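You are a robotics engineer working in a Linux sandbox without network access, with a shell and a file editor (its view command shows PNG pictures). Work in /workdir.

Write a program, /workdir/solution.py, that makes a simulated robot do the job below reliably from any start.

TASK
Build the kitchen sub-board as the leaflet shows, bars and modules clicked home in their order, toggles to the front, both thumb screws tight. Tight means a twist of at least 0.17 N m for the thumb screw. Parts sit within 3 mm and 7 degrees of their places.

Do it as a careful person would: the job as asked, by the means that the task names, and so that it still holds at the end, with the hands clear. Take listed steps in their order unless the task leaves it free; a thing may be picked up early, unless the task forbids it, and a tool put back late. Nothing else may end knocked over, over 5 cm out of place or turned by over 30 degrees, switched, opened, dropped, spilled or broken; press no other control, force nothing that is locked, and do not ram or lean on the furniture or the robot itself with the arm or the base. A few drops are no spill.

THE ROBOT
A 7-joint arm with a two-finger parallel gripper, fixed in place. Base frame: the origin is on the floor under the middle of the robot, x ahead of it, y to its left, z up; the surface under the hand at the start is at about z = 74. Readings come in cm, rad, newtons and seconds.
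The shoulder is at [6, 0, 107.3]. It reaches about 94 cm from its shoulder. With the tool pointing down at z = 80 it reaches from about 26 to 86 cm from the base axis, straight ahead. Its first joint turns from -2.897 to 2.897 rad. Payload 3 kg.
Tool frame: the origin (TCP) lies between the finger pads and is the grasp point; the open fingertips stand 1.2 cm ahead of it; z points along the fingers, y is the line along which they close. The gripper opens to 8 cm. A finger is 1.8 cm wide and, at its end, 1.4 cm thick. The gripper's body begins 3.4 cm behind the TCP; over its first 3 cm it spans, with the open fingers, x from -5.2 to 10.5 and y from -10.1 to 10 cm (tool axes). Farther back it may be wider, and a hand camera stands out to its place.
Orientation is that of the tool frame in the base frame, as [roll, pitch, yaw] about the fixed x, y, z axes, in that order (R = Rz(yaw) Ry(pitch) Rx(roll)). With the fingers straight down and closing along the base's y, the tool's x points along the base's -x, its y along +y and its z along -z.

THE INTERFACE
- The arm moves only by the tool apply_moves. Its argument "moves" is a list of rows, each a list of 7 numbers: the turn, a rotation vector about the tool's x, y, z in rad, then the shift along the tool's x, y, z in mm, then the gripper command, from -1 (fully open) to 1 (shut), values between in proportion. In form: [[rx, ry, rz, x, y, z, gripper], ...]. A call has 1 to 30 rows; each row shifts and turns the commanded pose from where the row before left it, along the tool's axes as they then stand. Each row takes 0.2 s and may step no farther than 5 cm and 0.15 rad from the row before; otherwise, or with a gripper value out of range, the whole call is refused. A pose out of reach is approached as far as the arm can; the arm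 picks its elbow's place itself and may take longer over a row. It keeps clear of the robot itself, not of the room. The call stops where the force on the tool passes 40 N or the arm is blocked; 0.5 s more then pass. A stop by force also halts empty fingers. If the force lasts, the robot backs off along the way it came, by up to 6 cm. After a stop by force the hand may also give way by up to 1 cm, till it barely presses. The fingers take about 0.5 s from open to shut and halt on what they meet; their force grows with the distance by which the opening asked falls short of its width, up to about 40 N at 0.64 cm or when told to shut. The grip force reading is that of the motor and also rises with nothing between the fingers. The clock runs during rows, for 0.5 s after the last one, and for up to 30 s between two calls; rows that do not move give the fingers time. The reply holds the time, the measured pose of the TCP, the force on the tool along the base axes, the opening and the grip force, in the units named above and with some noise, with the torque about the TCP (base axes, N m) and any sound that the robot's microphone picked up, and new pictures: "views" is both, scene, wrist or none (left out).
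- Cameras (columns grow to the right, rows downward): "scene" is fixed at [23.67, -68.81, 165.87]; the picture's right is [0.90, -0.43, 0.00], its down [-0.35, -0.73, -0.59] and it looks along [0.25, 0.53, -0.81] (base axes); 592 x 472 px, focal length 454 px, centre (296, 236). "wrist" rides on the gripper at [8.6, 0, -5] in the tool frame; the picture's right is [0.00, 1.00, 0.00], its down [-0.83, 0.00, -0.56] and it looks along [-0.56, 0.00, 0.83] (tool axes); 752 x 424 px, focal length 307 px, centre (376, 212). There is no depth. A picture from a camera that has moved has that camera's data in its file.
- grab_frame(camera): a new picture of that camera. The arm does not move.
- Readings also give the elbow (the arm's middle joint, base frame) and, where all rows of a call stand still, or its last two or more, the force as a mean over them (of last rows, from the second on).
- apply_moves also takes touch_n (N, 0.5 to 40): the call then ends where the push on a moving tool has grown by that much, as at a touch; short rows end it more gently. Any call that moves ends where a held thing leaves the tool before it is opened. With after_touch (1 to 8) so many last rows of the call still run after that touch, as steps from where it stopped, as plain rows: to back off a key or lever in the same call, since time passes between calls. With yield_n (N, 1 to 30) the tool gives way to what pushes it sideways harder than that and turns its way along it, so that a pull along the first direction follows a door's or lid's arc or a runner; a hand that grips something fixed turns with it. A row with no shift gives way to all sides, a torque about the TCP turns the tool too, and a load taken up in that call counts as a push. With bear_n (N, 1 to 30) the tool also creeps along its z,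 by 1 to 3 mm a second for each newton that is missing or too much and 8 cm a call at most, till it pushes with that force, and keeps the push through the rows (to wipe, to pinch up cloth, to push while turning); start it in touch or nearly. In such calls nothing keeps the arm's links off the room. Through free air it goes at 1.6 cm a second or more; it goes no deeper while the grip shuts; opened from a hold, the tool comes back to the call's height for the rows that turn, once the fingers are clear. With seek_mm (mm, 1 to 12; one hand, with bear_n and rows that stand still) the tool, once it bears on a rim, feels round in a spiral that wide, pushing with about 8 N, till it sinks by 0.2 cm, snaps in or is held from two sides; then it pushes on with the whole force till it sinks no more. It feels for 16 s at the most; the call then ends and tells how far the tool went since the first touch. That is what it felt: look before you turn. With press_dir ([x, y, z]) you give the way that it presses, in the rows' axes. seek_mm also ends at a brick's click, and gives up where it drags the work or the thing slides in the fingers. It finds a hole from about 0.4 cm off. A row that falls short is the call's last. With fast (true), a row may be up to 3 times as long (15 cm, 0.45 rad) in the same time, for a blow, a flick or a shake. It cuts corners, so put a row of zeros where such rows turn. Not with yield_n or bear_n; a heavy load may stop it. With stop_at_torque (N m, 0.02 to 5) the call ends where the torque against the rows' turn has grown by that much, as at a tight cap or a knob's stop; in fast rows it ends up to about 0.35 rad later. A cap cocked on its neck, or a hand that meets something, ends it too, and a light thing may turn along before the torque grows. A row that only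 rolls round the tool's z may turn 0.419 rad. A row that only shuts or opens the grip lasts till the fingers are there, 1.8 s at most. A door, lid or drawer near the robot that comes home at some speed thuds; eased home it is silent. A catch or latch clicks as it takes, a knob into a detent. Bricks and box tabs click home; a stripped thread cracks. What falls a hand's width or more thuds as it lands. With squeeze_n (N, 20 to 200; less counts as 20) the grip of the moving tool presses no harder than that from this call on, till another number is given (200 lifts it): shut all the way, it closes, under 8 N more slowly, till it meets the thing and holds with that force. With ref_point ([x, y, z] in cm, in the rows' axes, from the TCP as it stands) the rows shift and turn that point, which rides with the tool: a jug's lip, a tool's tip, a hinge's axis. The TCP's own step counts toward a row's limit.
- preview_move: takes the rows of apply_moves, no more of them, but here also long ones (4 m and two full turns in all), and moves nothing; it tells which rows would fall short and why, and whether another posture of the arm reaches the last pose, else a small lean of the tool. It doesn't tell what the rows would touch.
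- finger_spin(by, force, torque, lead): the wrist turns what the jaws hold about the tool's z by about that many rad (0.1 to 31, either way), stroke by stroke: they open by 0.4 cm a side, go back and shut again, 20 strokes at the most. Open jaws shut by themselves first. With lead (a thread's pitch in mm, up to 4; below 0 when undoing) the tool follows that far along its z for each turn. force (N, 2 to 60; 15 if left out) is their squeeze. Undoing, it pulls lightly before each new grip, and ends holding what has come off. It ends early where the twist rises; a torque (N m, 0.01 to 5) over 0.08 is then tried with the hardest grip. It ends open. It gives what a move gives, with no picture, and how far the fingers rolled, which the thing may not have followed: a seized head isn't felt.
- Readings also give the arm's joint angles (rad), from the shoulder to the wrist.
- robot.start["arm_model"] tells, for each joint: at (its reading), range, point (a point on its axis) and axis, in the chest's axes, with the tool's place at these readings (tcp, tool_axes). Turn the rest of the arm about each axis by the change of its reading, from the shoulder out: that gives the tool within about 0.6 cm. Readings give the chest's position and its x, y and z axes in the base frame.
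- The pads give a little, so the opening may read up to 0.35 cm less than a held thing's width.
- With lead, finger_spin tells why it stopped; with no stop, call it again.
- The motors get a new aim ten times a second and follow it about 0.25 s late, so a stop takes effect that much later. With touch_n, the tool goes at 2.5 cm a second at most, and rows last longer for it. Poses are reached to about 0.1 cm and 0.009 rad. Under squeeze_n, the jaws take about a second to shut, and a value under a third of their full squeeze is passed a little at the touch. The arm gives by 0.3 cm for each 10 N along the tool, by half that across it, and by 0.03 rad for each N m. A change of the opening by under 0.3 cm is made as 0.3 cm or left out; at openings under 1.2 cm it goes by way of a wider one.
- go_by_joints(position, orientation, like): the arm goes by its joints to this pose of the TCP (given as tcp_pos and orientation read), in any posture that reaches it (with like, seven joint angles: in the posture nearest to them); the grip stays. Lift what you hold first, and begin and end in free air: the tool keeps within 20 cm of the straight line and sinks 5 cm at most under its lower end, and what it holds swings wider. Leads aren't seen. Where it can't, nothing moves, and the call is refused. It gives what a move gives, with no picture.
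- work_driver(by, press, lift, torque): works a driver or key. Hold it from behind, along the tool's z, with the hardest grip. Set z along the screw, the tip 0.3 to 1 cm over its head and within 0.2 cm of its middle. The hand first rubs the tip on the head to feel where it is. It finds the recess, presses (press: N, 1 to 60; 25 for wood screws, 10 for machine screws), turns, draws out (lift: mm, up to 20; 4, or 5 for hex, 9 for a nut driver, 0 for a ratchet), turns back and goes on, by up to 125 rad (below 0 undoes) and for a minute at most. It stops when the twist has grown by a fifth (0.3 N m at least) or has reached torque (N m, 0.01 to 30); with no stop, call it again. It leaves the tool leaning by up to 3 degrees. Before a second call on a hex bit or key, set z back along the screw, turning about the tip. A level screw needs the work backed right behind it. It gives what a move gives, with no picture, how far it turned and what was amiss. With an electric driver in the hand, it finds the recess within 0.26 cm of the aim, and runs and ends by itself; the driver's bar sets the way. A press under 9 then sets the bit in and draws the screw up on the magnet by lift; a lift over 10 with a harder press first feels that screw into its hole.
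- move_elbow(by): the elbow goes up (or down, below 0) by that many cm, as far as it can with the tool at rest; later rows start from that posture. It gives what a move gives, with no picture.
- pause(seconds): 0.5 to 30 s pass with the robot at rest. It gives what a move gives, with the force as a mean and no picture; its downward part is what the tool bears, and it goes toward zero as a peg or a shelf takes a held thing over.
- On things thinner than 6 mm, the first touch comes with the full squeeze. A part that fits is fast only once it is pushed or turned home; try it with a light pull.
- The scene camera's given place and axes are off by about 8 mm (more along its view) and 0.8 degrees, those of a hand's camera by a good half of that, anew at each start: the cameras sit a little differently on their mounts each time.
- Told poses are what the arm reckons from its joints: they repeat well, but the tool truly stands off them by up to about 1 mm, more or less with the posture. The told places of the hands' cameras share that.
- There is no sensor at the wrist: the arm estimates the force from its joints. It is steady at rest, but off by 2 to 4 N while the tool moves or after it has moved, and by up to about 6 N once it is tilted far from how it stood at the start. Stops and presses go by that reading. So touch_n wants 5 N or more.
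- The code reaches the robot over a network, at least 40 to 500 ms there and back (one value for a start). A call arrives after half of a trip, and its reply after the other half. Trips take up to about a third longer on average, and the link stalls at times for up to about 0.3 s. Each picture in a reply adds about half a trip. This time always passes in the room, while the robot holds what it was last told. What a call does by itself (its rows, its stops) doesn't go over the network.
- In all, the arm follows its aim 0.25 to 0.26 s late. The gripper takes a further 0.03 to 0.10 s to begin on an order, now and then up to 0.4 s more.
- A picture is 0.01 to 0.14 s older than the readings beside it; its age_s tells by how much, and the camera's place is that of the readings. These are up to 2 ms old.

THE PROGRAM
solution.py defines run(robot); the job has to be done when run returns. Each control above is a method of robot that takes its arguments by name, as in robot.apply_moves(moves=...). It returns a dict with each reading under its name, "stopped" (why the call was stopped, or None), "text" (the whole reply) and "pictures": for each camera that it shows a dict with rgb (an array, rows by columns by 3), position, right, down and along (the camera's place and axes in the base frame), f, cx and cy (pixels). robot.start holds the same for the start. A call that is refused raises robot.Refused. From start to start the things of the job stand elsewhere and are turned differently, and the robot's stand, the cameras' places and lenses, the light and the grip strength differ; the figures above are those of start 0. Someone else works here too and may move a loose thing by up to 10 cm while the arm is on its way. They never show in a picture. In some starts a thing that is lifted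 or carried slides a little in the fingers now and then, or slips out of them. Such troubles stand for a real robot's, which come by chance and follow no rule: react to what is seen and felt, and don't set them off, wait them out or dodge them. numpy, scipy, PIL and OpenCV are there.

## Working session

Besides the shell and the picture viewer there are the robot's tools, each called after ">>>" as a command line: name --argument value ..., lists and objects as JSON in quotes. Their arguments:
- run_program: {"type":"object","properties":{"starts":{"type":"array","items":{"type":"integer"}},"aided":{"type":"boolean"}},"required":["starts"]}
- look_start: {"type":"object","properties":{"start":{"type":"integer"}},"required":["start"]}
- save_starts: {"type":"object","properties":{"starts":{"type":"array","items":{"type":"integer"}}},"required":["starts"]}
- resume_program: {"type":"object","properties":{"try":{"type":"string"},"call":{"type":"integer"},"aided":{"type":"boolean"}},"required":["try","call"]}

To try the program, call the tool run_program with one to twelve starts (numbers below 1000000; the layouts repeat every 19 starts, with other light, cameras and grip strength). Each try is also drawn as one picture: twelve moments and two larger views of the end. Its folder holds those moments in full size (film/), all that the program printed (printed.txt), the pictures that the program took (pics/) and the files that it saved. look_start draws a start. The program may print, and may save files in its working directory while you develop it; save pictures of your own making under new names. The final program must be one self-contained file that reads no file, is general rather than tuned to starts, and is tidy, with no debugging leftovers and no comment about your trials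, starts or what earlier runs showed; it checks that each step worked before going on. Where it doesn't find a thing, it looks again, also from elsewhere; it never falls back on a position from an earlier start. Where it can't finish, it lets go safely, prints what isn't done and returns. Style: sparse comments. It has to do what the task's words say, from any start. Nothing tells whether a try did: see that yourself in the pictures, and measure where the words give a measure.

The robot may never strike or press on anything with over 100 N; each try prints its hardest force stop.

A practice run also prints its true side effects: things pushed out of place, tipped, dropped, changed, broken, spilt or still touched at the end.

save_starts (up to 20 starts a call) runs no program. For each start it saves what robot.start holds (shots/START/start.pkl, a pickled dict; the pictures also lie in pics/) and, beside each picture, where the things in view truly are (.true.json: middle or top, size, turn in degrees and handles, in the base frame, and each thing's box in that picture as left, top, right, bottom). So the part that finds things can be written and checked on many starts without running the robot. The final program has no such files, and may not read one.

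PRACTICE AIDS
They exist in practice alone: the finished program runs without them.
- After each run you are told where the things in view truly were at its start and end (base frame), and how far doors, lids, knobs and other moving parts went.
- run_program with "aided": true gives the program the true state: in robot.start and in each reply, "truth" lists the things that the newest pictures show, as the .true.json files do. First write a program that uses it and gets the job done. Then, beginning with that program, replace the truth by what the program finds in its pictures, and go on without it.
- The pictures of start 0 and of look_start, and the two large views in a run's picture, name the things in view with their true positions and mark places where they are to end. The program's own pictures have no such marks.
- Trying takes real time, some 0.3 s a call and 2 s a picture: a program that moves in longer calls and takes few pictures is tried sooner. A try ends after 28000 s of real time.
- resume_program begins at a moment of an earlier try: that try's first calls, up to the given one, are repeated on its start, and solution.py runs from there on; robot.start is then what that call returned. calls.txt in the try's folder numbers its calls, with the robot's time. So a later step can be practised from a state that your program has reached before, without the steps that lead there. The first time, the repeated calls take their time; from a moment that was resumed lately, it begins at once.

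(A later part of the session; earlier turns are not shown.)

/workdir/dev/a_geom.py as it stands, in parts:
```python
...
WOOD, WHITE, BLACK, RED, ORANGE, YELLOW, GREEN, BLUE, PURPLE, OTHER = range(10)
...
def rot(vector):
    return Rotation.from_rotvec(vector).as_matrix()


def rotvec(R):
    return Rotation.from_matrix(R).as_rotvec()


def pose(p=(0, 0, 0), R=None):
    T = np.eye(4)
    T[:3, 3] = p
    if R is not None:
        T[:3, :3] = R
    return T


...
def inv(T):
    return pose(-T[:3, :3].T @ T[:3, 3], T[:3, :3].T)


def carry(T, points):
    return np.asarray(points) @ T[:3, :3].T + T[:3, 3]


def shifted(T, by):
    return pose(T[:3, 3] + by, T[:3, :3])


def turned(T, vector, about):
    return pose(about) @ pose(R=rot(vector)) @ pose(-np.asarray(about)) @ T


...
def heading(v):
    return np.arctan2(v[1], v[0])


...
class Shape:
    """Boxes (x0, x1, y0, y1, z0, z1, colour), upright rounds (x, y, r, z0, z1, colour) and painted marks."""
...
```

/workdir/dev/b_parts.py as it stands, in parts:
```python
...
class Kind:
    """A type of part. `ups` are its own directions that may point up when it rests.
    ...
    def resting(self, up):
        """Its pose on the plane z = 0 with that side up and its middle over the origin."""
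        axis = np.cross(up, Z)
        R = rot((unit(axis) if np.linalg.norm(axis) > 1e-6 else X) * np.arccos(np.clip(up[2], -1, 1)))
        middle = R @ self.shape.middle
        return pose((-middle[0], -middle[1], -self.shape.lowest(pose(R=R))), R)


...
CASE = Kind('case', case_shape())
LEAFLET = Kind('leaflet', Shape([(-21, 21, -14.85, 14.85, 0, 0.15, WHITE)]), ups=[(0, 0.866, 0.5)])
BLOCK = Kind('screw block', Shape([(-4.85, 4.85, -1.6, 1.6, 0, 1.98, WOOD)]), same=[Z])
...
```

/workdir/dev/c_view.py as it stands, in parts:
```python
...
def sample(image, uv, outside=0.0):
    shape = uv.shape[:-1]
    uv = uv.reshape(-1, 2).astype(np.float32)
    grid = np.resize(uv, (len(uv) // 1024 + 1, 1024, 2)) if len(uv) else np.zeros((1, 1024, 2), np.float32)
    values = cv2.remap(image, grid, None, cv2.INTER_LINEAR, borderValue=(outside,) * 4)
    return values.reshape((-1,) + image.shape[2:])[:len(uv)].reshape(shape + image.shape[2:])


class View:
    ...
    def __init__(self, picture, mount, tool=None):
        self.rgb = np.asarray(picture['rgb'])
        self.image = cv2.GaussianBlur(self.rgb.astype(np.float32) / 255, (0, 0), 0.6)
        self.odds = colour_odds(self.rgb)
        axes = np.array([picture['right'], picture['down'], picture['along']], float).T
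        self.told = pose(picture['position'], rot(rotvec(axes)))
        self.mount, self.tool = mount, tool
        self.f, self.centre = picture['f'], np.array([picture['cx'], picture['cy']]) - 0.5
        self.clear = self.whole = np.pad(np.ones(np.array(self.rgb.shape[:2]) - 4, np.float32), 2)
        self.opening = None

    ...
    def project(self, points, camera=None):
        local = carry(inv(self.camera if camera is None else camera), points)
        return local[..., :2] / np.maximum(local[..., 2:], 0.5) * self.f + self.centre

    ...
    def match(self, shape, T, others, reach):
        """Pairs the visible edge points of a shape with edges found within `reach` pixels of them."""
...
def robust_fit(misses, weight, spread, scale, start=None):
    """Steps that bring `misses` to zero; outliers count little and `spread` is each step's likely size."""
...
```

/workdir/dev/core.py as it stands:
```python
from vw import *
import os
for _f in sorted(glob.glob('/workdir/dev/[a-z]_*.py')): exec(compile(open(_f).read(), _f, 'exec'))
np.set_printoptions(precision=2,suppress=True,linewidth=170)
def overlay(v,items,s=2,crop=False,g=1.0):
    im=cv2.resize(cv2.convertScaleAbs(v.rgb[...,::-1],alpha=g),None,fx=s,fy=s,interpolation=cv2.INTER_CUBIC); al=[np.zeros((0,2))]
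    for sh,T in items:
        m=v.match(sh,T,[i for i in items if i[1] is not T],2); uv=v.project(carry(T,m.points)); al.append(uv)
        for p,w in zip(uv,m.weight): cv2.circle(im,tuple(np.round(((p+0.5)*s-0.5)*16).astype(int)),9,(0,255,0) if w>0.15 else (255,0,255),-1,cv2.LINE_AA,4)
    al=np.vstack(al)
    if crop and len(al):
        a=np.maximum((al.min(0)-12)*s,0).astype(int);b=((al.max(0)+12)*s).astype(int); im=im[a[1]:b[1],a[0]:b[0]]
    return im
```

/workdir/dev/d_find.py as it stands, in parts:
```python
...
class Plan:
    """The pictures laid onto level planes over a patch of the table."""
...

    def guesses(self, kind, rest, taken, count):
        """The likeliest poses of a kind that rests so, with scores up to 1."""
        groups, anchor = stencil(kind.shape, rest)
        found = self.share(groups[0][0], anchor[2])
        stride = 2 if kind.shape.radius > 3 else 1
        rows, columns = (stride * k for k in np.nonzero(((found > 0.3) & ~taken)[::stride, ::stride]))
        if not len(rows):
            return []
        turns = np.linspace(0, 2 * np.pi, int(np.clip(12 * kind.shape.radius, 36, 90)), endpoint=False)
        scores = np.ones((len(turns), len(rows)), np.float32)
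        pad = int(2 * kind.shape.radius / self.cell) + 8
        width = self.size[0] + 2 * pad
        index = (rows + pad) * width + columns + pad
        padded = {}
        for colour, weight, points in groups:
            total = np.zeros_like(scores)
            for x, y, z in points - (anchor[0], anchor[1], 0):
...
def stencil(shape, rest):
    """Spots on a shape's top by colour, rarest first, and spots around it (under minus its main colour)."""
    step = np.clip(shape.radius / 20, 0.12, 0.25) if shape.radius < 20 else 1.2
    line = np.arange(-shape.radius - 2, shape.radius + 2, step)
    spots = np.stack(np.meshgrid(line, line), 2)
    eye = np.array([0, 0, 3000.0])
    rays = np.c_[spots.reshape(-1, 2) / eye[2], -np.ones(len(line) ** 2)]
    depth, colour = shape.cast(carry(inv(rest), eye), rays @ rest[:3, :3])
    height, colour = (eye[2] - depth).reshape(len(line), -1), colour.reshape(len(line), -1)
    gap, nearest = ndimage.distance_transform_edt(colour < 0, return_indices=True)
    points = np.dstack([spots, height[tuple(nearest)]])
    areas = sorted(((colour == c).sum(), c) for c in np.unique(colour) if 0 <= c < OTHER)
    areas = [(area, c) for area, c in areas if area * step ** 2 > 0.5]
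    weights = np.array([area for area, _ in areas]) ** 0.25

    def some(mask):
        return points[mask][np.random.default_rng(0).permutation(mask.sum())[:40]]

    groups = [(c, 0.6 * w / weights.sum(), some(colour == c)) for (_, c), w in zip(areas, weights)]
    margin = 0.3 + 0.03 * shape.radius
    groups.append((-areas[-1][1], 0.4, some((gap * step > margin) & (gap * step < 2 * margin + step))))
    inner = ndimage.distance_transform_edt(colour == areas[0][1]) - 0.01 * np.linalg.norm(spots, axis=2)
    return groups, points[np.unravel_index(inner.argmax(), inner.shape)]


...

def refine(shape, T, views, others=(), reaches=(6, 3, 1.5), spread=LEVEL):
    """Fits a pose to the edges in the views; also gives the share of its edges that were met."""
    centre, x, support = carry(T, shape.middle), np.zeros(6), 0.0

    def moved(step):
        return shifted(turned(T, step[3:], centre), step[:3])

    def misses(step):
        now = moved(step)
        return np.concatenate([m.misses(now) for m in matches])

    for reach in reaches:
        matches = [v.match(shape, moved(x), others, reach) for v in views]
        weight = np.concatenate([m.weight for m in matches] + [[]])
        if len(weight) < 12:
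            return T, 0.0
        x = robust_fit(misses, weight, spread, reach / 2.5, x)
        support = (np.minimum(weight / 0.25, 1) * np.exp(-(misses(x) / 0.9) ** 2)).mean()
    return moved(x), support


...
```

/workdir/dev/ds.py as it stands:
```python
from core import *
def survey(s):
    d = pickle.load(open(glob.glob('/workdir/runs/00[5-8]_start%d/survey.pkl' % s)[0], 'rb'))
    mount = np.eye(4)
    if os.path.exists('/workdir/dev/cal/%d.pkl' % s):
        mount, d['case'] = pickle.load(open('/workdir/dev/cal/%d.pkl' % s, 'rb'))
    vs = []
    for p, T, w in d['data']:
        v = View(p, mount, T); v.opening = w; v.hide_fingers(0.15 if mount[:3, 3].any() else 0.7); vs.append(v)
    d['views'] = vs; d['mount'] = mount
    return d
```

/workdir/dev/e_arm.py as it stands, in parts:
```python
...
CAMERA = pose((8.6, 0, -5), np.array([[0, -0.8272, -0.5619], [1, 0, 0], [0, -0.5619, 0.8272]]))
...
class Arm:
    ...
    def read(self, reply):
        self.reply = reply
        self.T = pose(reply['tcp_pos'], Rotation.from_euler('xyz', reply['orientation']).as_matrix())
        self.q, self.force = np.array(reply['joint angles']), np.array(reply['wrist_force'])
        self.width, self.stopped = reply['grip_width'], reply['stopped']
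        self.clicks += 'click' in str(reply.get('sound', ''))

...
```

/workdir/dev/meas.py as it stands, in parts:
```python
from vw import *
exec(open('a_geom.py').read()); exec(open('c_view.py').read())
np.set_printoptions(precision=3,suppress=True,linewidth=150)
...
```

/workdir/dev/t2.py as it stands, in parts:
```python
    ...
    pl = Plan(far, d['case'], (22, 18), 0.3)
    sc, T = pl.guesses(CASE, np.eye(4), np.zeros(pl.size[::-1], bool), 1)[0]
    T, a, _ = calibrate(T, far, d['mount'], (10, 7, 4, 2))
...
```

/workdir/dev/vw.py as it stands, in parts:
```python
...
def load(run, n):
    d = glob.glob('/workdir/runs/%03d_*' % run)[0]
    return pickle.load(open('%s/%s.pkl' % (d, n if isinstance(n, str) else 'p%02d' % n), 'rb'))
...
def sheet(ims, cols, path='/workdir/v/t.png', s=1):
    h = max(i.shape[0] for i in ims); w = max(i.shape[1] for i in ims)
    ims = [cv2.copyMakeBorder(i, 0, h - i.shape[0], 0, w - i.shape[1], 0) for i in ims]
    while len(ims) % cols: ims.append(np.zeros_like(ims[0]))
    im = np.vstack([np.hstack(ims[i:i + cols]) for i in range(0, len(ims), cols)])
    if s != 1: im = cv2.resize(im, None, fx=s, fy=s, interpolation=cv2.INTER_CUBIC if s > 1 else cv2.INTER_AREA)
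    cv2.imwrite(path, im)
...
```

```bash
cd /workdir/dev; python - <<'E'
import re
s = open('c_view.py').read()
s = s.replace("""        self.told = pose(picture['position'], rot(rotvec(axes)))
""", """        self.told = pose(picture['position'], rot(rotvec(axes))) if tool is None else tool @ CAMERA
""")
open('c_view.py', 'w').write(s)
E
(python t2.py 0 1 2 3 4 5 6 7 8 > /tmp/a.txt & python t2.py 9 10 11 12 13 14 15 16 17 18 > /tmp/b.txt; wait); cat /tmp/a.txt /tmp/b.txt | cut -c1-175
python - <<'E'
from ds import *
d = survey(9); vs = d['views']
sheet([lab(np.ascontiguousarray(vs[i].rgb[..., ::-1]), i) for i in (0, 3, 5, 10, 12, 7)], 2)
E
```

```text
0 0.83 0.84 0.83 [ 0.45 -0.1  -0.98] [ 0.37 -0.08 -1.02] [ 0.53  0.33 -0.3 ] z 73.97 [-0.02 -0.05] yaw -89.95 [0.19, 0.2, 0.25, 0.16, 0.2, 0.32, 0.17, 0.2, 0.19, 0.25] 307.0 0
1 0.81 0.85 0.84 [-0.31  0.05 -0.21] [-0.33  0.02 -0.2 ] [-0.72 -0.71  0.25] z 74.07 [-0.05  0.02] yaw -45.02 [0.27, 0.21, 0.19, 0.13, 0.13, 0.36, 0.18, 0.23, 0.19, 0.24] 307.
2 0.77 0.80 0.79 [-0.75  0.07  0.38] [-0.75  0.14  0.25] [ 0.15 -0.34  0.78] z 73.97 [-0.11 -0.03] yaw -45.06 [0.24, 0.26, 0.22, 0.24, 0.36, 0.26, 0.19, 0.33, 0.17, 0.33] 307.
3 0.83 0.74 0.71 [-0.05 -0.03 -1.12] [-0.18 -0.05 -1.15] [0.09 0.51 0.04] z 73.95 [0.17 0.1 ] yaw -44.94 [0.27, 0.46, 0.27, 0.4, 0.39, 0.37, 0.25, 0.25, 0.25, 0.52] 307.0 0.6s
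4 0.85 0.82 0.81 [-0.08 -0.45 -0.35] [-0.17 -0.5  -0.38] [ 0.07  0.08 -0.01] z 74.01 [ 0.03 -0.12] yaw -44.99 [0.22, 0.24, 0.2, 0.23, 0.21, 0.25, 0.19, 0.15, 0.2, 0.36] 307.0 
5 0.87 0.77 0.77 [-0.05  0.35  0.02] [-0.09  0.26  0.03] [-0.81 -0.24 -0.05] z 74.03 [ 0.11 -0.1 ] yaw -44.96 [0.23, 0.31, 0.23, 0.23, 0.33, 0.29, 0.21, 0.25, 0.2, 0.31] 307.0
6 0.85 0.78 0.78 [-0.24 -0.2  -0.18] [-0.26 -0.24 -0.16] [-0.56  0.71 -0.57] z 73.98 [ 0.04 -0.06] yaw -44.99 [0.21, 0.31, 0.22, 0.25, 0.28, 0.26, 0.22, 0.29, 0.15, 0.3] 307.0
7 0.86 0.84 0.83 [ 0.08 -0.42 -0.79] [ 0.02 -0.36 -0.77] [ 0.2  -0.32 -0.24] z 74.03 [0.19 0.12] yaw -44.85 [0.17, 0.35, 0.14, 0.17, 0.17, 0.28, 0.17, 0.26, 0.19, 0.33] 307.0 
8 0.84 0.82 0.78 [ 0.16 -0.43 -0.54] [ 0.25 -0.44 -0.64] [-0.17 -0.8   0.25] z 74.00 [-0.16 -0.06] yaw -44.99 [0.19, 0.34, 0.26, 0.22, 0.36, 0.27, 0.25, 0.26, 0.19, 0.41] 307.
9 0.85 0.82 0.81 [ 0.16  0.14 -0.21] [ 0.15  0.26 -0.26] [0.09 1.07 0.07] z 74.03 [0.02 0.14] yaw -44.98 [0.27, 0.32, 0.25, 0.21, 0.18, 0.28, 0.19, 0.16, 0.15, 0.37] 307.0 0.6
10 0.78 0.74 0.75 [-0.2   0.51  0.01] [-0.2   0.56  0.05] [ 0.13  0.11 -0.96] z 74.00 [0.08 0.16] yaw -45.08 [0.42, 0.29, 0.31, 0.25, 0.3, 0.23, 0.2, 0.2, 0.21, 0.45] 307.0 0.
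11 0.83 0.84 0.83 [-0.19  0.48  0.3 ] [-0.14  0.53  0.27] [0.21 0.49 0.7 ] z 73.98 [ 0.02 -0.05] yaw -44.97 [0.19, 0.2, 0.25, 0.13, 0.18, 0.17, 0.16, 0.34, 0.15, 0.27] 307.0 0
12 0.79 0.74 0.75 [-0.09 -0.03  0.58] [-0.09 -0.09  0.46] [-0.16  0.42  0.27] z 74.12 [-0.16 -0.07] yaw -45.07 [0.29, 0.34, 0.3, 0.35, 0.32, 0.25, 0.25, 0.17, 0.22, 0.35] 307.
13 0.83 0.84 0.82 [-0.13  0.22 -1.25] [-0.13  0.13 -1.22] [-0.27 -0.68  0.16] z 74.05 [-0.11  0.06] yaw -89.93 [0.14, 0.32, 0.31, 0.23, 0.19, 0.24, 0.25, 0.39, 0.13, 0.33] 307
14 0.89 0.84 0.83 [-0.04  0.42 -1.07] [-0.    0.34 -1.08] [-0.46 -0.22 -0.18] z 74.06 [-0.07 -0.03] yaw -89.98 [0.22, 0.21, 0.19, 0.21, 0.17, 0.22, 0.17, 0.22, 0.18, 0.33] 307
15 0.87 0.84 0.81 [-0.21 -0.05  0.19] [-0.22 -0.04  0.13] [-0.95  0.19  0.77] z 73.99 [-0.18 -0.05] yaw -45.03 [0.23, 0.21, 0.24, 0.34, 0.18, 0.34, 0.24, 0.25, 0.17, 0.33] 307
16 0.85 0.84 0.82 [-0.37 -0.16 -0.44] [-0.37 -0.19 -0.46] [-0.28  0.24  0.71] z 74.05 [ 0.04 -0.1 ] yaw -45.01 [0.16, 0.2, 0.2, 0.18, 0.2, 0.29, 0.17, 0.25, 0.23, 0.3] 307.0 0
17 0.82 0.82 0.80 [0.2  0.14 0.03] [ 0.17  0.16 -0.06] [-0.51 -1.21 -0.43] z 73.98 [-0.02 -0.03] yaw -44.98 [0.33, 0.21, 0.21, 0.17, 0.22, 0.22, 0.19, 0.29, 0.19, 0.35] 307.0 
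18 0.87 0.74 0.74 [-0.25  0.04  0.26] [-0.19 -0.02  0.15] [ 0.02  0.42 -0.48] z 74.06 [-0.03 -0.04] yaw -45.08 [0.24, 0.34, 0.33, 0.38, 0.34, 0.27, 0.23, 0.25, 0.22, 0.53] 307
```

View /workdir/v/t.png

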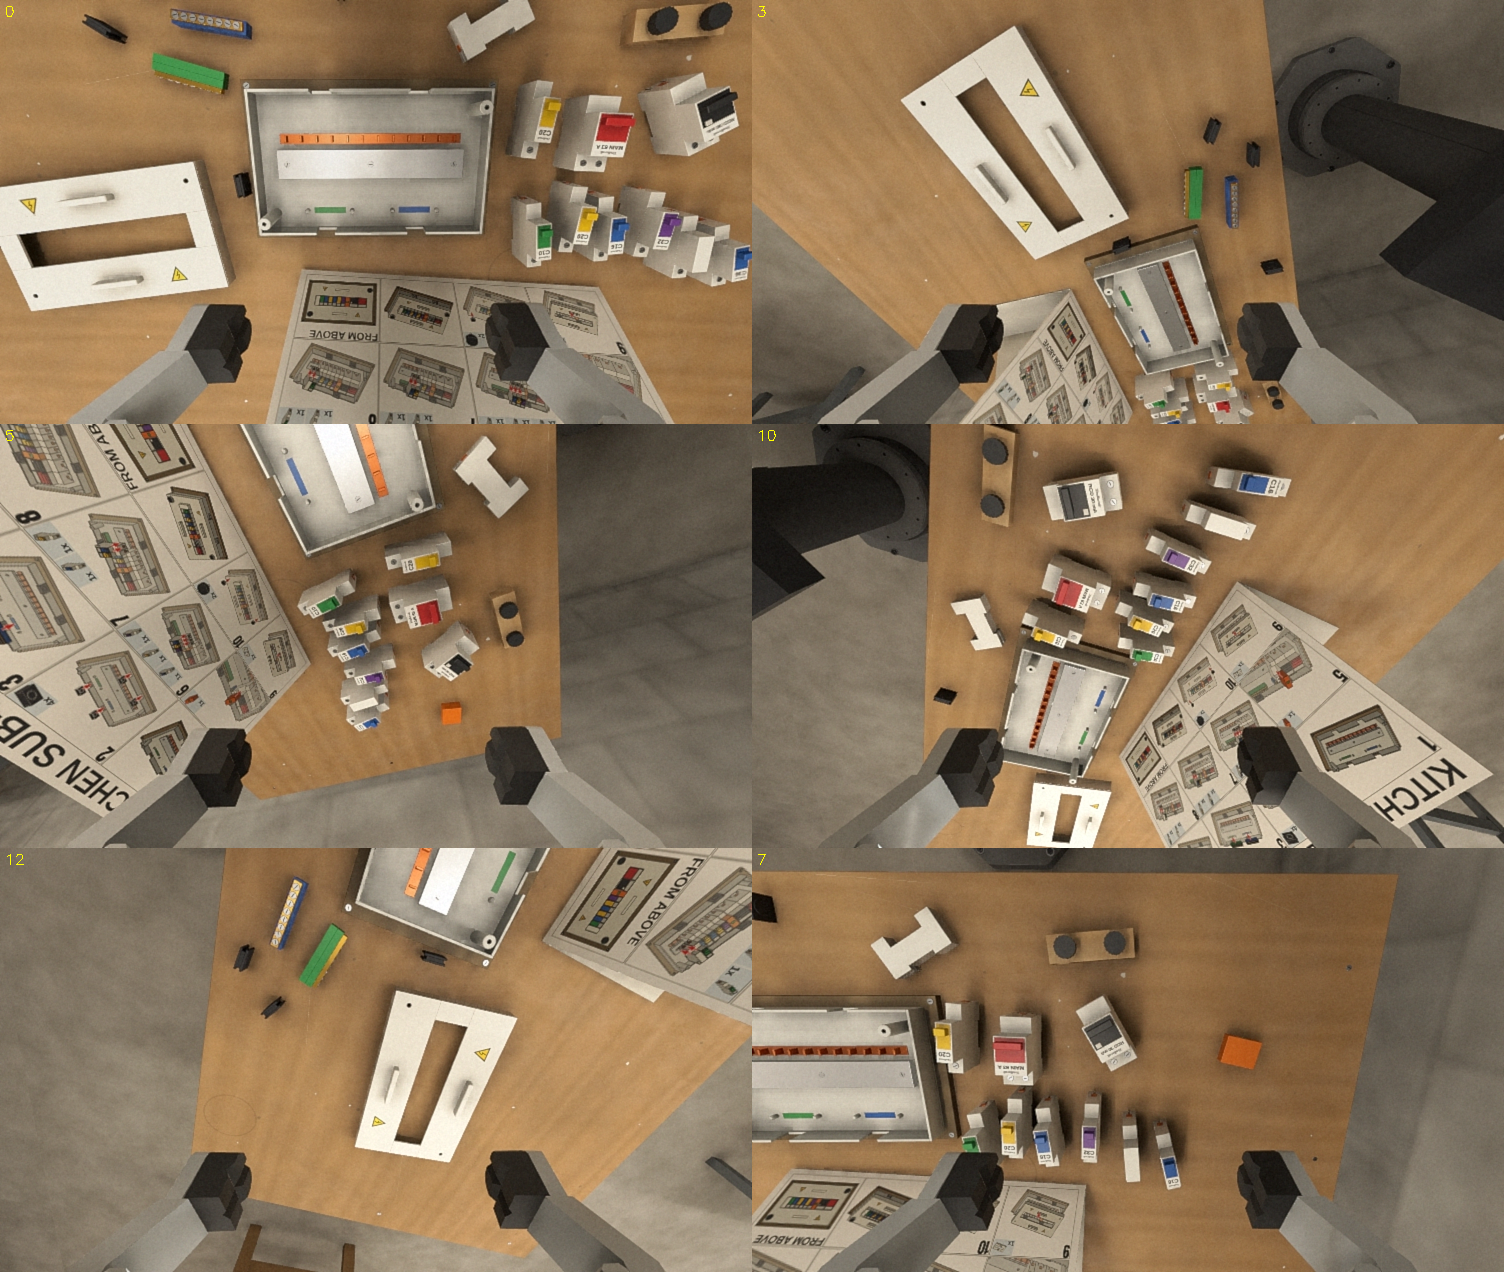

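```bash
cd /workdir/dev; cat > t5.py <<'E'
from ds import *
import time
ims = []
for s in map(int, sys.argv[1:]):
    d = survey(s); vs = d['views']; T = d['case']; t = time.time()
    pl = Plan(vs[:-5], T @ pose((0, 20, 0)), (60, 45), 0.8)
    g = pl.guesses(LEAFLET, LEAFLET.resting(LEAFLET.ups[0]), np.zeros(pl.size[::-1], bool), 3)
    out = []
    for sc, L in g[:2]:
        L, sup = refine(LEAFLET.shape, L, vs[:-5], reaches=(20, 12, 6, 3), spread=(3, 3, 1e-5, 1e-6, 1e-6, 0.3))
        out.append((sup, sc, L))
    sup, sc, L = max(out, key=lambda o: o[0])
    L2, sup2 = refine(LEAFLET.shape, L, vs[:-5], reaches=(8, 4, 2), spread=(1, 1, 1, 0.05, 0.05, 0.05))
    C = inv(T) @ L2
    print(s, ['%.2f/%.2f' % o[:2] for o in out], '%.2f' % sup2, C[:3, 3], 'yaw %.1f lean %.1f' % (np.degrees(heading(C[:, 0])), np.degrees(np.arcsin(C[2, 2]))), '%.1fs' % (time.time() - t))
    pickle.dump(L2, open('cal/L%d.pkl' % s, 'wb'))
E
(python t5.py 0 1 2 3 4 5 6 7 8 > /tmp/a.txt & python t5.py 9 10 11 12 13 14 15 16 17 18 > /tmp/b.txt; wait); cat /tmp/a.txt /tmp/b.txt
```

```text
0 ['0.15/0.75', '0.13/0.74'] 0.17 [-4.08  2.04 13.03] yaw 179.7 lean 30.0 0.4s
1 ['0.05/0.80', '0.57/0.75'] 0.83 [-0.07 32.05 13.33] yaw 6.7 lean 29.9 0.3s
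2 ['0.04/0.75', '0.14/0.74'] 0.16 [11.09  1.22 13.29] yaw 175.8 lean 30.3 0.4s
3 ['0.05/0.77', '0.16/0.73'] 0.17 [-3.87  2.24 12.96] yaw 179.2 lean 29.8 0.4s
4 ['0.09/0.75', '0.05/0.74'] 0.12 [ -9.67 -18.46  12.66] yaw -0.3 lean 29.9 0.4s
5 ['0.18/0.73', '0.61/0.71'] 0.77 [-9.33 31.39 13.3 ] yaw -1.3 lean 30.0 0.4s
6 ['0.04/0.76', '0.03/0.75'] 0.10 [ 14.6  -17.99  12.83] yaw -3.7 lean 28.1 0.4s
7 ['0.19/0.75', '0.49/0.73'] 0.78 [14.36 30.46 13.35] yaw 15.2 lean 29.6 0.4s
8 ['0.06/0.76', '0.54/0.70'] 0.73 [-0.73 33.33 13.21] yaw 8.8 lean 30.1 0.4s
9 ['0.15/0.73', '0.03/0.73'] 0.17 [11.56  1.12 13.31] yaw 174.9 lean 29.7 0.4s
10 ['0.07/0.75', '0.10/0.74'] 0.12 [ -6.15 -16.5   12.54] yaw -1.0 lean 29.8 0.3s
11 ['0.09/0.77', '0.16/0.76'] 0.17 [ 8.91  2.06 13.61] yaw -179.7 lean 29.0 0.4s
12 ['0.04/0.76', '0.17/0.70'] 0.22 [-4.22  2.49 12.72] yaw -180.0 lean 29.8 0.5s
13 ['0.08/0.74', '0.04/0.74'] 0.11 [ -3.69 -18.36  12.7 ] yaw -0.1 lean 30.0 0.4s
14 ['0.10/0.77', '0.04/0.74'] 0.12 [ -6.22 -18.05  12.89] yaw -0.2 lean 29.6 0.4s
15 ['0.05/0.74', '0.14/0.73'] 0.18 [16.37  2.67 13.34] yaw -176.2 lean 30.0 0.4s
16 ['0.06/0.76', '0.03/0.74'] 0.08 [ -7.17 -18.36  12.58] yaw -0.3 lean 29.6 0.4s
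17 ['0.60/0.71', '0.13/0.71'] 0.80 [ 9.01 33.08 13.28] yaw -0.1 lean 30.0 0.4s
18 ['0.17/0.72', '0.12/0.72'] 0.20 [-3.51  2.09 13.3 ] yaw -179.9 lean 29.7 0.5s
```

```bash
cd /workdir/dev; python - <<'E'
s = open('d_find.py').read()
s = s.replace("def guesses(self, kind, rest, taken, count):", "def guesses(self, kind, rest, count, taken=False, swing=np.pi):")
s = s.replace("((found > 0.3) & ~taken)[::stride, ::stride]", "((found > 0.3) & np.logical_not(taken))[::stride, ::stride]")
s = s.replace("turns = np.linspace(0, 2 * np.pi, int(np.clip(12 * kind.shape.radius, 36, 90)), endpoint=False)", "turns = np.arange(-swing, swing, np.clip(0.5 / kind.shape.radius, 0.07, 0.17))")
open('d_find.py', 'w').write(s)
s = open('t5.py').read()
s = s.replace("T @ pose((0, 20, 0)), (60, 45), 0.8", "T @ pose((0, 35, 0)), (60, 30), 0.8").replace("np.zeros(pl.size[::-1], bool), 3)", "3, np.arange(pl.size[1])[:, None] < 18, 0.8)").replace('g[:2]', 'g')
open('t5.py', 'w').write(s)
s = open('t2.py').read().replace("np.zeros(pl.size[::-1], bool), 1)", "1)"); open('t2.py', 'w').write(s)
E
(python t5.py 0 1 2 3 4 5 6 7 8 > /tmp/a.txt & python t5.py 9 10 11 12 13 14 15 16 17 18 > /tmp/b.txt; wait); cat /tmp/a.txt /tmp/b.txt
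```

```text
0 ['0.46/0.73', '0.14/0.66', '0.10/0.66'] 0.83 [11.08 27.65 13.32] yaw 9.9 lean 29.8 0.4s
1 ['0.57/0.72', '0.17/0.67', '0.09/0.66'] 0.83 [-0.07 32.05 13.33] yaw 6.7 lean 29.9 0.4s
2 ['0.58/0.73', '0.09/0.69', '0.10/0.65'] 0.75 [-9.24 32.5  13.29] yaw -13.8 lean 30.2 0.4s
3 ['0.50/0.71', '0.10/0.67', '0.08/0.65'] 0.72 [-6.82 27.79 13.36] yaw 7.5 lean 29.7 0.4s
4 ['0.56/0.72', '0.11/0.67', '0.12/0.65'] 0.83 [ 3.51 31.13 13.31] yaw 4.9 lean 30.1 0.4s
5 ['0.61/0.72', '0.08/0.67', '0.08/0.66'] 0.77 [-9.33 31.39 13.3 ] yaw -1.3 lean 30.0 0.4s
6 ['0.55/0.71', '0.13/0.65', '0.30/0.65'] 0.81 [-6.81 24.86 13.3 ] yaw 6.1 lean 30.0 0.4s
7 ['0.49/0.71', '0.05/0.66', '0.12/0.66'] 0.78 [14.36 30.46 13.35] yaw 15.2 lean 29.6 0.4s
8 ['0.44/0.70', '0.08/0.67', '0.44/0.66'] 0.48 [-2.61 33.62 12.82] yaw 8.5 lean 32.6 0.5s
9 ['0.58/0.70', '0.18/0.65', '0.13/0.65'] 0.78 [-10.72  23.65  13.28] yaw -4.3 lean 30.0 0.4s
10 ['0.51/0.73', '0.08/0.68', '0.12/0.67'] 0.79 [ 4.81 29.88 13.33] yaw -15.4 lean 30.1 0.4s
11 ['0.62/0.74', '0.09/0.69', '0.17/0.65'] 0.83 [-3.33 32.27 13.25] yaw -4.3 lean 30.0 0.4s
12 ['0.54/0.70', '0.12/0.66', '0.08/0.65'] 0.76 [-7.49 26.81 13.32] yaw 2.4 lean 29.7 0.4s
13 ['0.14/0.74', '0.31/0.69', '0.15/0.66'] 0.37 [-30.25  38.43  13.1 ] yaw -16.7 lean 31.6 0.4s
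14 ['0.63/0.71', '0.39/0.67', '0.09/0.66'] 0.82 [-2.07 32.4  13.29] yaw 0.4 lean 30.0 0.4s
15 ['0.56/0.71', '0.11/0.67', '0.35/0.64'] 0.79 [-1.44 32.34 13.34] yaw 4.5 lean 30.1 0.4s
16 ['0.54/0.73', '0.11/0.67', '0.15/0.64'] 0.81 [-4.24 31.72 13.35] yaw 5.8 lean 29.9 0.4s
17 ['0.60/0.71', '0.11/0.65', '0.57/0.64'] 0.80 [ 9.01 33.08 13.28] yaw -0.1 lean 30.0 0.4s
18 ['0.50/0.71', '0.11/0.65', '0.13/0.64'] 0.76 [ 2.04 26.97 13.32] yaw 5.7 lean 30.1 0.4s
```

```bash
cd /workdir/dev; sed -i 's/ups=\[(0, 0.866, 0.5)\])/ups=[(0, 0.866, 0.5)], perches=[0.45])/' b_parts.py; sed -i 's/LEAFLET.resting(LEAFLET.ups\[0\])/shifted(LEAFLET.resting(LEAFLET.ups[0]), 0.45 * Z)/; s/reaches=(20, 12, 6, 3)/reaches=(24, 16, 10, 6, 3)/; s/0.45 \* Z), 3,/0.45 * Z), 5,/' t5.py
(python t5.py 0 1 2 3 4 5 6 7 8 > /tmp/a.txt & python t5.py 9 10 11 12 13 14 15 16 17 18 > /tmp/b.txt; wait); cat /tmp/a.txt /tmp/b.txt
python - <<'E'
from ds import *
ims = []
for s in range(19):
    d = survey(s); L = pickle.load(open('cal/L%d.pkl' % s, 'rb'))
    best = None
    g = np.stack(np.meshgrid(np.arange(9.5, 21, 1 / 32), np.arange(-6, -14.85, -1 / 32)), 2); P = carry(L, np.dstack([g, 0 * g[..., 0] + 0.15]))
    for v in d['views']:
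        uv = v.project(P); c = sample(v.clear, uv).mean(); a = abs(np.cross(np.r_[uv[0, -1] - uv[0, 0], 0], np.r_[uv[-1, 0] - uv[0, 0], 0])[2]) * c ** 8
        if best is None or a > best[0]: best = a, sample(v.rgb, uv)
    ims.append(lab(np.ascontiguousarray(cv2.convertScaleAbs(best[1], alpha=1.4)[..., ::-1]), s))
sheet(ims, 4)
E
```

```text
0 ['0.83/0.73', '0.11/0.66', '0.42/0.66', '0.46/0.65', '0.07/0.64'] 0.83 [11.08 27.65 13.32] yaw 9.9 lean 29.8 0.7s
1 ['0.10/0.71', '0.42/0.68', '0.12/0.67', '0.44/0.65', '0.16/0.64'] 0.45 [-37.07  58.13  13.39] yaw 0.4 lean 30.4 0.6s
2 ['0.74/0.73', '0.08/0.69', '0.09/0.64', '0.13/0.63', '0.35/0.62'] 0.75 [-9.24 32.49 13.29] yaw -13.8 lean 30.2 0.6s
3 ['0.70/0.71', '0.12/0.67', '0.08/0.64', '0.11/0.63', '0.08/0.62'] 0.72 [-6.82 27.79 13.36] yaw 7.5 lean 29.7 0.7s
4 ['0.83/0.72', '0.13/0.67', '0.13/0.65', '0.46/0.65', '0.09/0.64'] 0.83 [ 3.51 31.13 13.31] yaw 4.9 lean 30.1 0.6s
5 ['0.77/0.71', '0.08/0.68', '0.10/0.66', '0.21/0.63', '0.03/0.63'] 0.77 [-9.33 31.39 13.3 ] yaw -1.3 lean 30.0 0.7s
6 ['0.80/0.71', '0.13/0.66', '0.10/0.64', '0.08/0.63', '0.13/0.62'] 0.81 [-6.81 24.86 13.3 ] yaw 6.1 lean 30.0 0.7s
7 ['0.75/0.72', '0.44/0.67', '0.09/0.66', '0.08/0.63', '0.17/0.63'] 0.78 [14.36 30.45 13.35] yaw 15.2 lean 29.6 0.6s
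8 ['0.69/0.70', '0.40/0.67', '0.09/0.66', '0.29/0.64', '0.14/0.63'] 0.72 [-0.73 33.33 13.21] yaw 8.8 lean 30.1 0.6s
9 ['0.49/0.69', '0.12/0.65', '0.35/0.63', '0.17/0.63', '0.17/0.62'] 0.50 [-9.33 23.11 13.67] yaw -3.8 lean 28.5 0.8s
10 ['0.78/0.74', '0.14/0.68', '0.07/0.67', '0.05/0.63', '0.57/0.63'] 0.79 [ 4.81 29.88 13.33] yaw -15.4 lean 30.1 0.6s
11 ['0.82/0.72', '0.10/0.68', '0.38/0.64', '0.16/0.64', '0.16/0.63'] 0.83 [-3.33 32.27 13.26] yaw -4.3 lean 30.0 0.6s
12 ['0.75/0.70', '0.12/0.66', '0.11/0.65', '0.36/0.65', '0.09/0.61'] 0.76 [-7.48 26.81 13.32] yaw 2.4 lean 29.7 0.7s
13 ['0.78/0.73', '0.36/0.69', '0.15/0.66', '0.13/0.66', '0.42/0.64'] 0.80 [-8.43 31.58 13.34] yaw -16.5 lean 30.0 0.6s
14 ['0.81/0.71', '0.38/0.68', '0.13/0.66', '0.17/0.65', '0.37/0.65'] 0.82 [-2.07 32.4  13.29] yaw 0.4 lean 30.0 0.6s
15 ['0.51/0.71', '0.13/0.67', '0.10/0.67', '0.42/0.63', '0.34/0.62'] 0.54 [-3.19 31.72 13.64] yaw 4.7 lean 28.1 0.6s
16 ['0.80/0.73', '0.08/0.67', '0.15/0.64', '0.36/0.63', '0.13/0.63'] 0.81 [-4.24 31.72 13.35] yaw 5.8 lean 29.9 0.6s
17 ['0.79/0.71', '0.55/0.65', '0.13/0.64', '0.08/0.64', '0.10/0.63'] 0.80 [ 9.01 33.08 13.28] yaw -0.1 lean 30.0 0.6s
18 ['0.76/0.71', '0.11/0.66', '0.13/0.65', '0.09/0.64', '0.46/0.63'] 0.76 [ 2.04 26.97 13.32] yaw 5.7 lean 30.1 0.6s
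```

View /workdir/v/t.png

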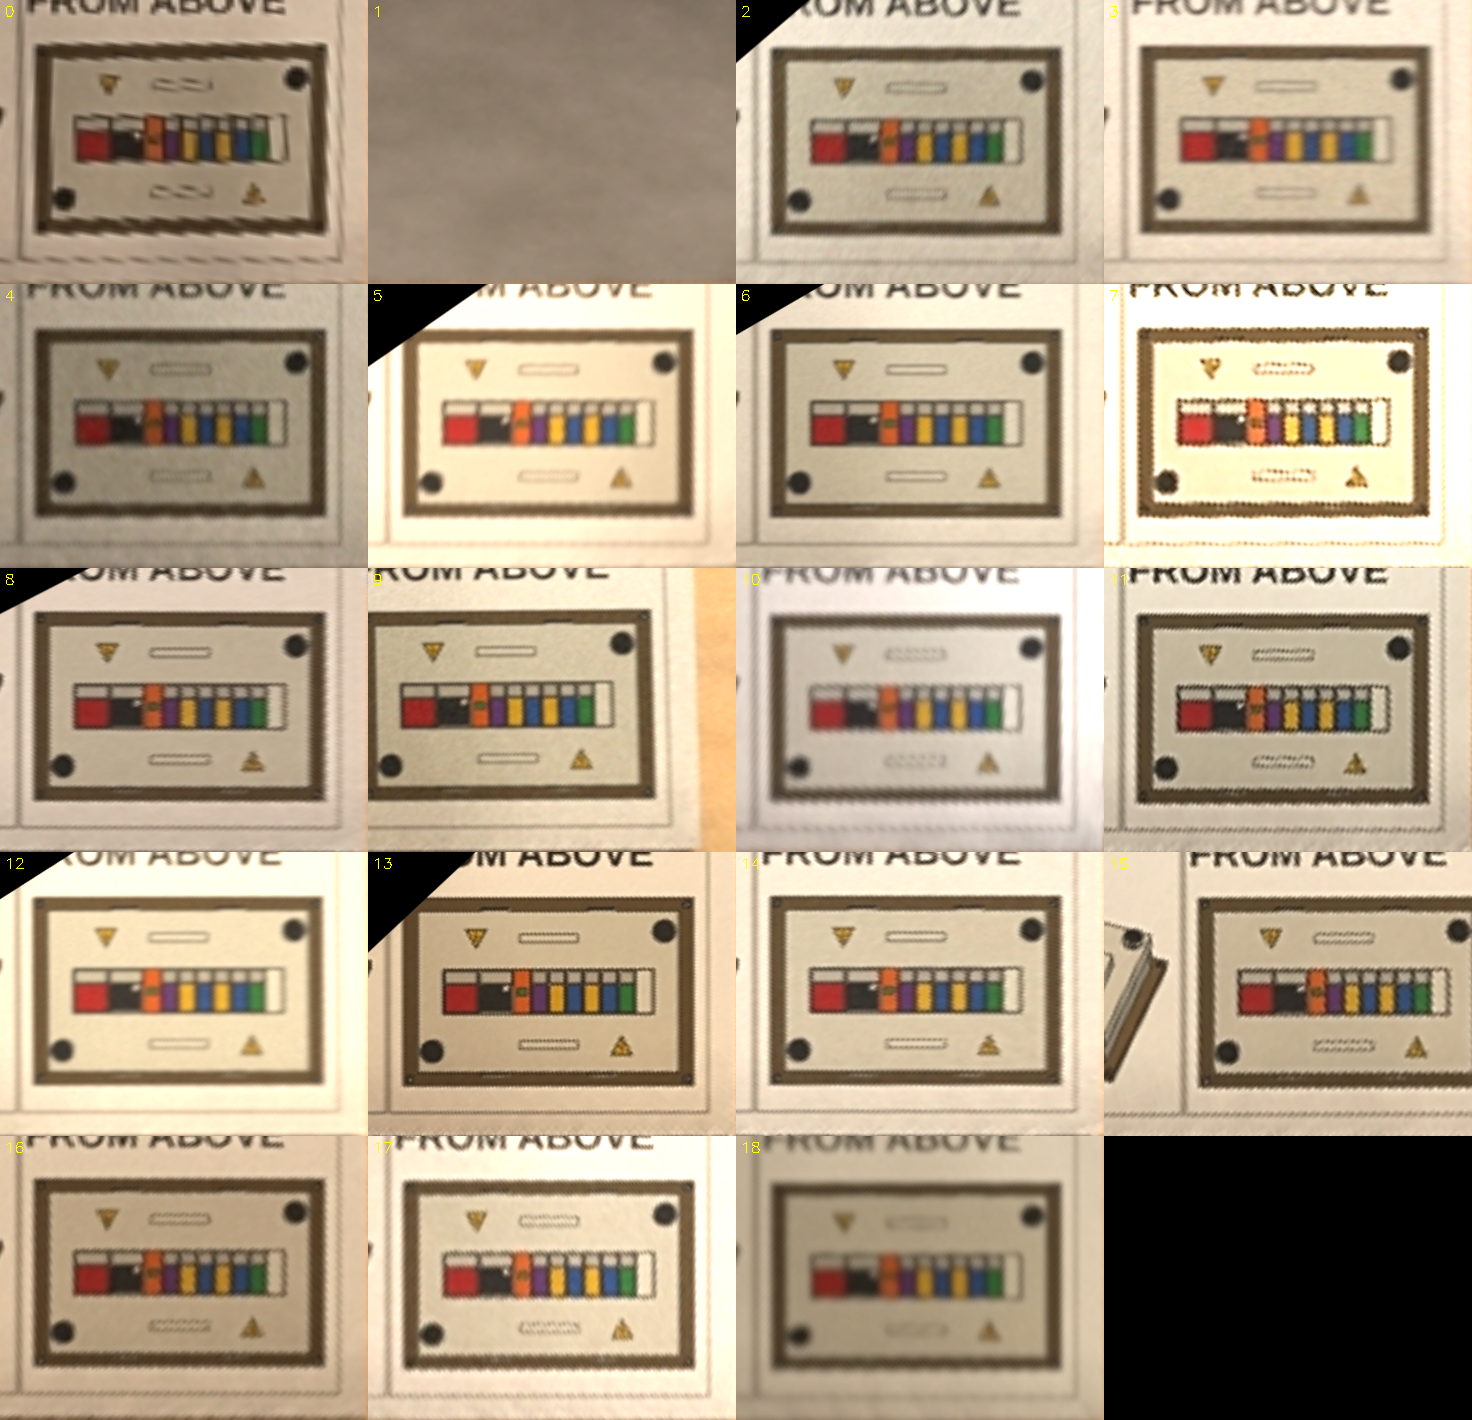

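```bash
cd /workdir/dev; cat > t5.py <<'E'
from ds import *
import time
for s in map(int, sys.argv[1:]):
    d = survey(s); vs = d['views']; T = d['case']; t = time.time()
    L, sup = find_leaflet(T, vs[:-5])
    C = inv(T) @ L
    print(s, '%.2f' % sup, C[:3, 3], 'yaw %.1f lean %.1f' % (np.degrees(heading(C[:, 0])), np.degrees(np.arcsin(C[2, 2]))), '%.1fs' % (time.time() - t))
    pickle.dump(L, open('cal/L%d.pkl' % s, 'wb'))
E
cat >> d_find.py <<'E'


def calibrate(case, views, mount, reaches):
    """Fits the case's pose and the hand camera's mount (in place) together."""
    first, x = mount.copy(), np.zeros(12)

    def unpack(step):
        return shifted(turned(case, step[3:6], case[:3, 3]), step[:3]), pose(step[6:9], rot(step[9:])) @ first

    def misses(step):
        T, fix = unpack(step)
        return np.concatenate([m.misses(T, m.view.told @ fix) for m in matches])

    for reach in reaches:
        matches = [v.match(CASE.shape, unpack(x)[0], (), reach) for v in views]
        weight = np.concatenate([m.weight for m in matches])
        x = robust_fit(misses, weight, (1, 1, 0.1, 0.001, 0.001, 0.05) + (0.7,) * 3 + (0.02,) * 3, reach / 2.5, x)
        mount[:] = unpack(x)[1]
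    return unpack(x)[0], support_of(misses(x), weight)


def find_leaflet(case, views):
    plan = Plan(views, case @ pose((0, 35, 0)), (60, 30), 0.8)
    rest = shifted(LEAFLET.resting(LEAFLET.ups[0]), Z * LEAFLET.perches[0])
    best = None, 0.0
    for _, guess in plan.guesses(LEAFLET, rest, 4, np.arange(plan.size[1])[:, None] < 18, 0.8):
        for x, y in itertools.product((0, -2.5, 2.5), repeat=2):
            start = shifted(guess, x * case[:3, 0] + y * case[:3, 1])
            found = refine(LEAFLET.shape, start, views, (), (14, 10, 5, 2.5), (3, 3, 0.1, 0.003, 0.003, 0.3))
            best = max(best, found, key=lambda fit: fit[1])
            if best[1] > 0.68:
                return best
    return best
E
python - <<'E'
s = open('d_find.py').read()
s = s.replace("""        support = (np.minimum(weight / 0.25, 1) * np.exp(-(misses(x) / 0.9) ** 2)).mean()
    return moved(x), support
""", """    return moved(x), support_of(misses(x), weight)
""").replace("centre, x, support = carry(T, shape.middle), np.zeros(6), 0.0", "centre, x = carry(T, shape.middle), np.zeros(6)")
s = s.replace("""def refine(""", """def support_of(misses, weight):
    return float((np.minimum(weight / 0.25, 1) * np.exp(-(misses / 0.9) ** 2)).mean())


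def refine(""")
open('d_find.py', 'w').write(s)
E
(python t5.py 0 1 2 3 4 5 6 7 8 > /tmp/a.txt & python t5.py 9 10 11 12 13 14 15 16 17 18 > /tmp/b.txt; wait); cat /tmp/a.txt /tmp/b.txt
```

```text
0 0.83 [11.07 27.67 13.32] yaw 9.9 lean 29.9 0.2s
1 0.53 [-40.43  58.2   13.31] yaw 0.0 lean 30.0 3.0s
2 0.75 [-9.25 32.47 13.29] yaw -13.8 lean 30.0 0.2s
3 0.72 [-6.82 27.82 13.35] yaw 7.5 lean 29.9 0.2s
4 0.83 [ 3.51 31.12 13.31] yaw 4.9 lean 30.0 0.2s
5 0.77 [-9.33 31.39 13.3 ] yaw -1.3 lean 30.0 0.7s
6 0.80 [-6.81 24.86 13.3 ] yaw 6.1 lean 30.0 0.2s
7 0.78 [14.36 30.51 13.34] yaw 15.2 lean 29.9 0.2s
8 0.72 [-0.72 33.31 13.23] yaw 8.8 lean 30.0 0.7s
9 0.38 [ 3.52 22.57 13.3 ] yaw -4.3 lean 30.0 3.0s
10 0.78 [ 4.81 29.87 13.33] yaw -15.4 lean 30.0 0.2s
11 0.83 [-3.33 32.27 13.26] yaw -4.3 lean 30.0 0.2s
12 0.76 [-7.48 26.85 13.32] yaw 2.4 lean 29.9 0.2s
13 0.79 [-8.43 31.58 13.33] yaw -16.5 lean 30.0 0.2s
14 0.81 [-2.06 32.4  13.29] yaw 0.4 lean 30.0 0.7s
15 0.50 [-37.81  58.24  13.3 ] yaw -0.2 lean 30.0 3.0s
16 0.80 [-4.24 31.74 13.34] yaw 5.8 lean 30.0 0.2s
17 0.80 [ 9.01 33.07 13.28] yaw -0.1 lean 30.0 0.2s
18 0.76 [ 2.04 26.96 13.32] yaw 5.7 lean 30.0 0.2s
```

```bash
cd /workdir/dev; python - <<'E'
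s = open('b_parts.py').read()
s = s.replace(""", perches=[0.45])
""", """)
LEGEND = Kind('picture of the finished row', Shape(
    [(0.55 * k - 3.3, 0.55 * k - 2.75, -0.47, 0.47, 0, 0.15, colour) for k, colour in enumerate(
        (RED, RED, BLACK, BLACK, ORANGE, PURPLE, YELLOW, BLUE, YELLOW, BLUE, GREEN))]), ups=LEAFLET.ups)
""")
open('b_parts.py', 'w').write(s)
s = open('d_find.py').read()
s = s[:s.index('def find_leaflet')] + '''def find_leaflet(case, views):
    """Finds the leaflet by its picture of the row that is to be built, then by its outline."""
    plan = Plan(views, case @ pose((0, 28, 0)), (55, 20), 0.15)
    best = None, 0.0
    for _, guess in plan.guesses(LEGEND, shifted(LEGEND.resting(LEGEND.ups[0]), 3.75 * Z), 3, swing=0.7):
        guess = refine(LEGEND.shape, guess, views, reaches=(3, 2))[0] @ pose((-15.11, 10.56, 0))
        found = refine(LEAFLET.shape, guess, views, (), (20, 14, 9, 5, 2.5), (1, 1, 0.1, 0.003, 0.003, 0.1))
        print('%.2f %.2f' % (_, found[1]), end='; ')
        best = max(best, found, key=lambda fit: fit[1])
    return best
'''
s = s.replace("if area * step ** 2 > 0.5]", "if area * step ** 2 > 0.3]")
open('d_find.py', 'w').write(s)
E
(python t5.py 0 1 2 3 4 5 6 7 8 > /tmp/a.txt & python t5.py 9 10 11 12 13 14 15 16 17 18 > /tmp/b.txt; wait); cat /tmp/a.txt /tmp/b.txt
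```

```text
0.56 0.83; 0 0.83 [11.07 27.67 13.32] yaw 9.9 lean 29.9 0.9s
0.61 0.82; 1 0.82 [-0.07 32.07 13.33] yaw 6.7 lean 30.0 0.8s
0.58 0.75; 2 0.75 [-9.25 32.47 13.29] yaw -13.8 lean 30.0 0.8s
0.53 0.72; 3 0.72 [-6.82 27.82 13.35] yaw 7.5 lean 29.9 0.8s
0.59 0.83; 4 0.83 [ 3.51 31.12 13.31] yaw 4.9 lean 30.0 0.8s
0.58 0.77; 5 0.77 [-9.33 31.39 13.3 ] yaw -1.3 lean 30.0 0.8s
0.56 0.81; 6 0.81 [-6.81 24.86 13.3 ] yaw 6.1 lean 30.0 0.9s
0.59 0.78; 7 0.78 [14.36 30.51 13.34] yaw 15.2 lean 29.9 0.8s
0.61 0.72; 8 0.72 [-0.73 33.32 13.23] yaw 8.8 lean 30.0 0.8s
0.57 0.78; 9 0.78 [-10.72  23.66  13.28] yaw -4.3 lean 30.0 0.8s
0.56 0.78; 10 0.78 [ 4.81 29.87 13.33] yaw -15.4 lean 30.0 0.8s
0.60 0.83; 11 0.83 [-3.33 32.27 13.26] yaw -4.3 lean 30.0 0.8s
0.54 0.76; 12 0.76 [-7.48 26.85 13.32] yaw 2.4 lean 29.9 0.8s
0.59 0.79; 13 0.79 [-8.43 31.58 13.33] yaw -16.5 lean 30.0 0.8s
0.60 0.82; 14 0.82 [-2.06 32.4  13.29] yaw 0.4 lean 30.0 0.8s
0.61 0.78; 15 0.78 [-1.44 32.33 13.34] yaw 4.5 lean 30.0 0.8s
0.58 0.80; 16 0.80 [-4.24 31.74 13.34] yaw 5.8 lean 30.0 0.8s
0.61 0.80; 17 0.80 [ 9.01 33.08 13.28] yaw -0.1 lean 30.0 0.8s
0.50 0.76; 18 0.76 [ 2.04 26.96 13.32] yaw 5.7 lean 30.0 0.7s
```

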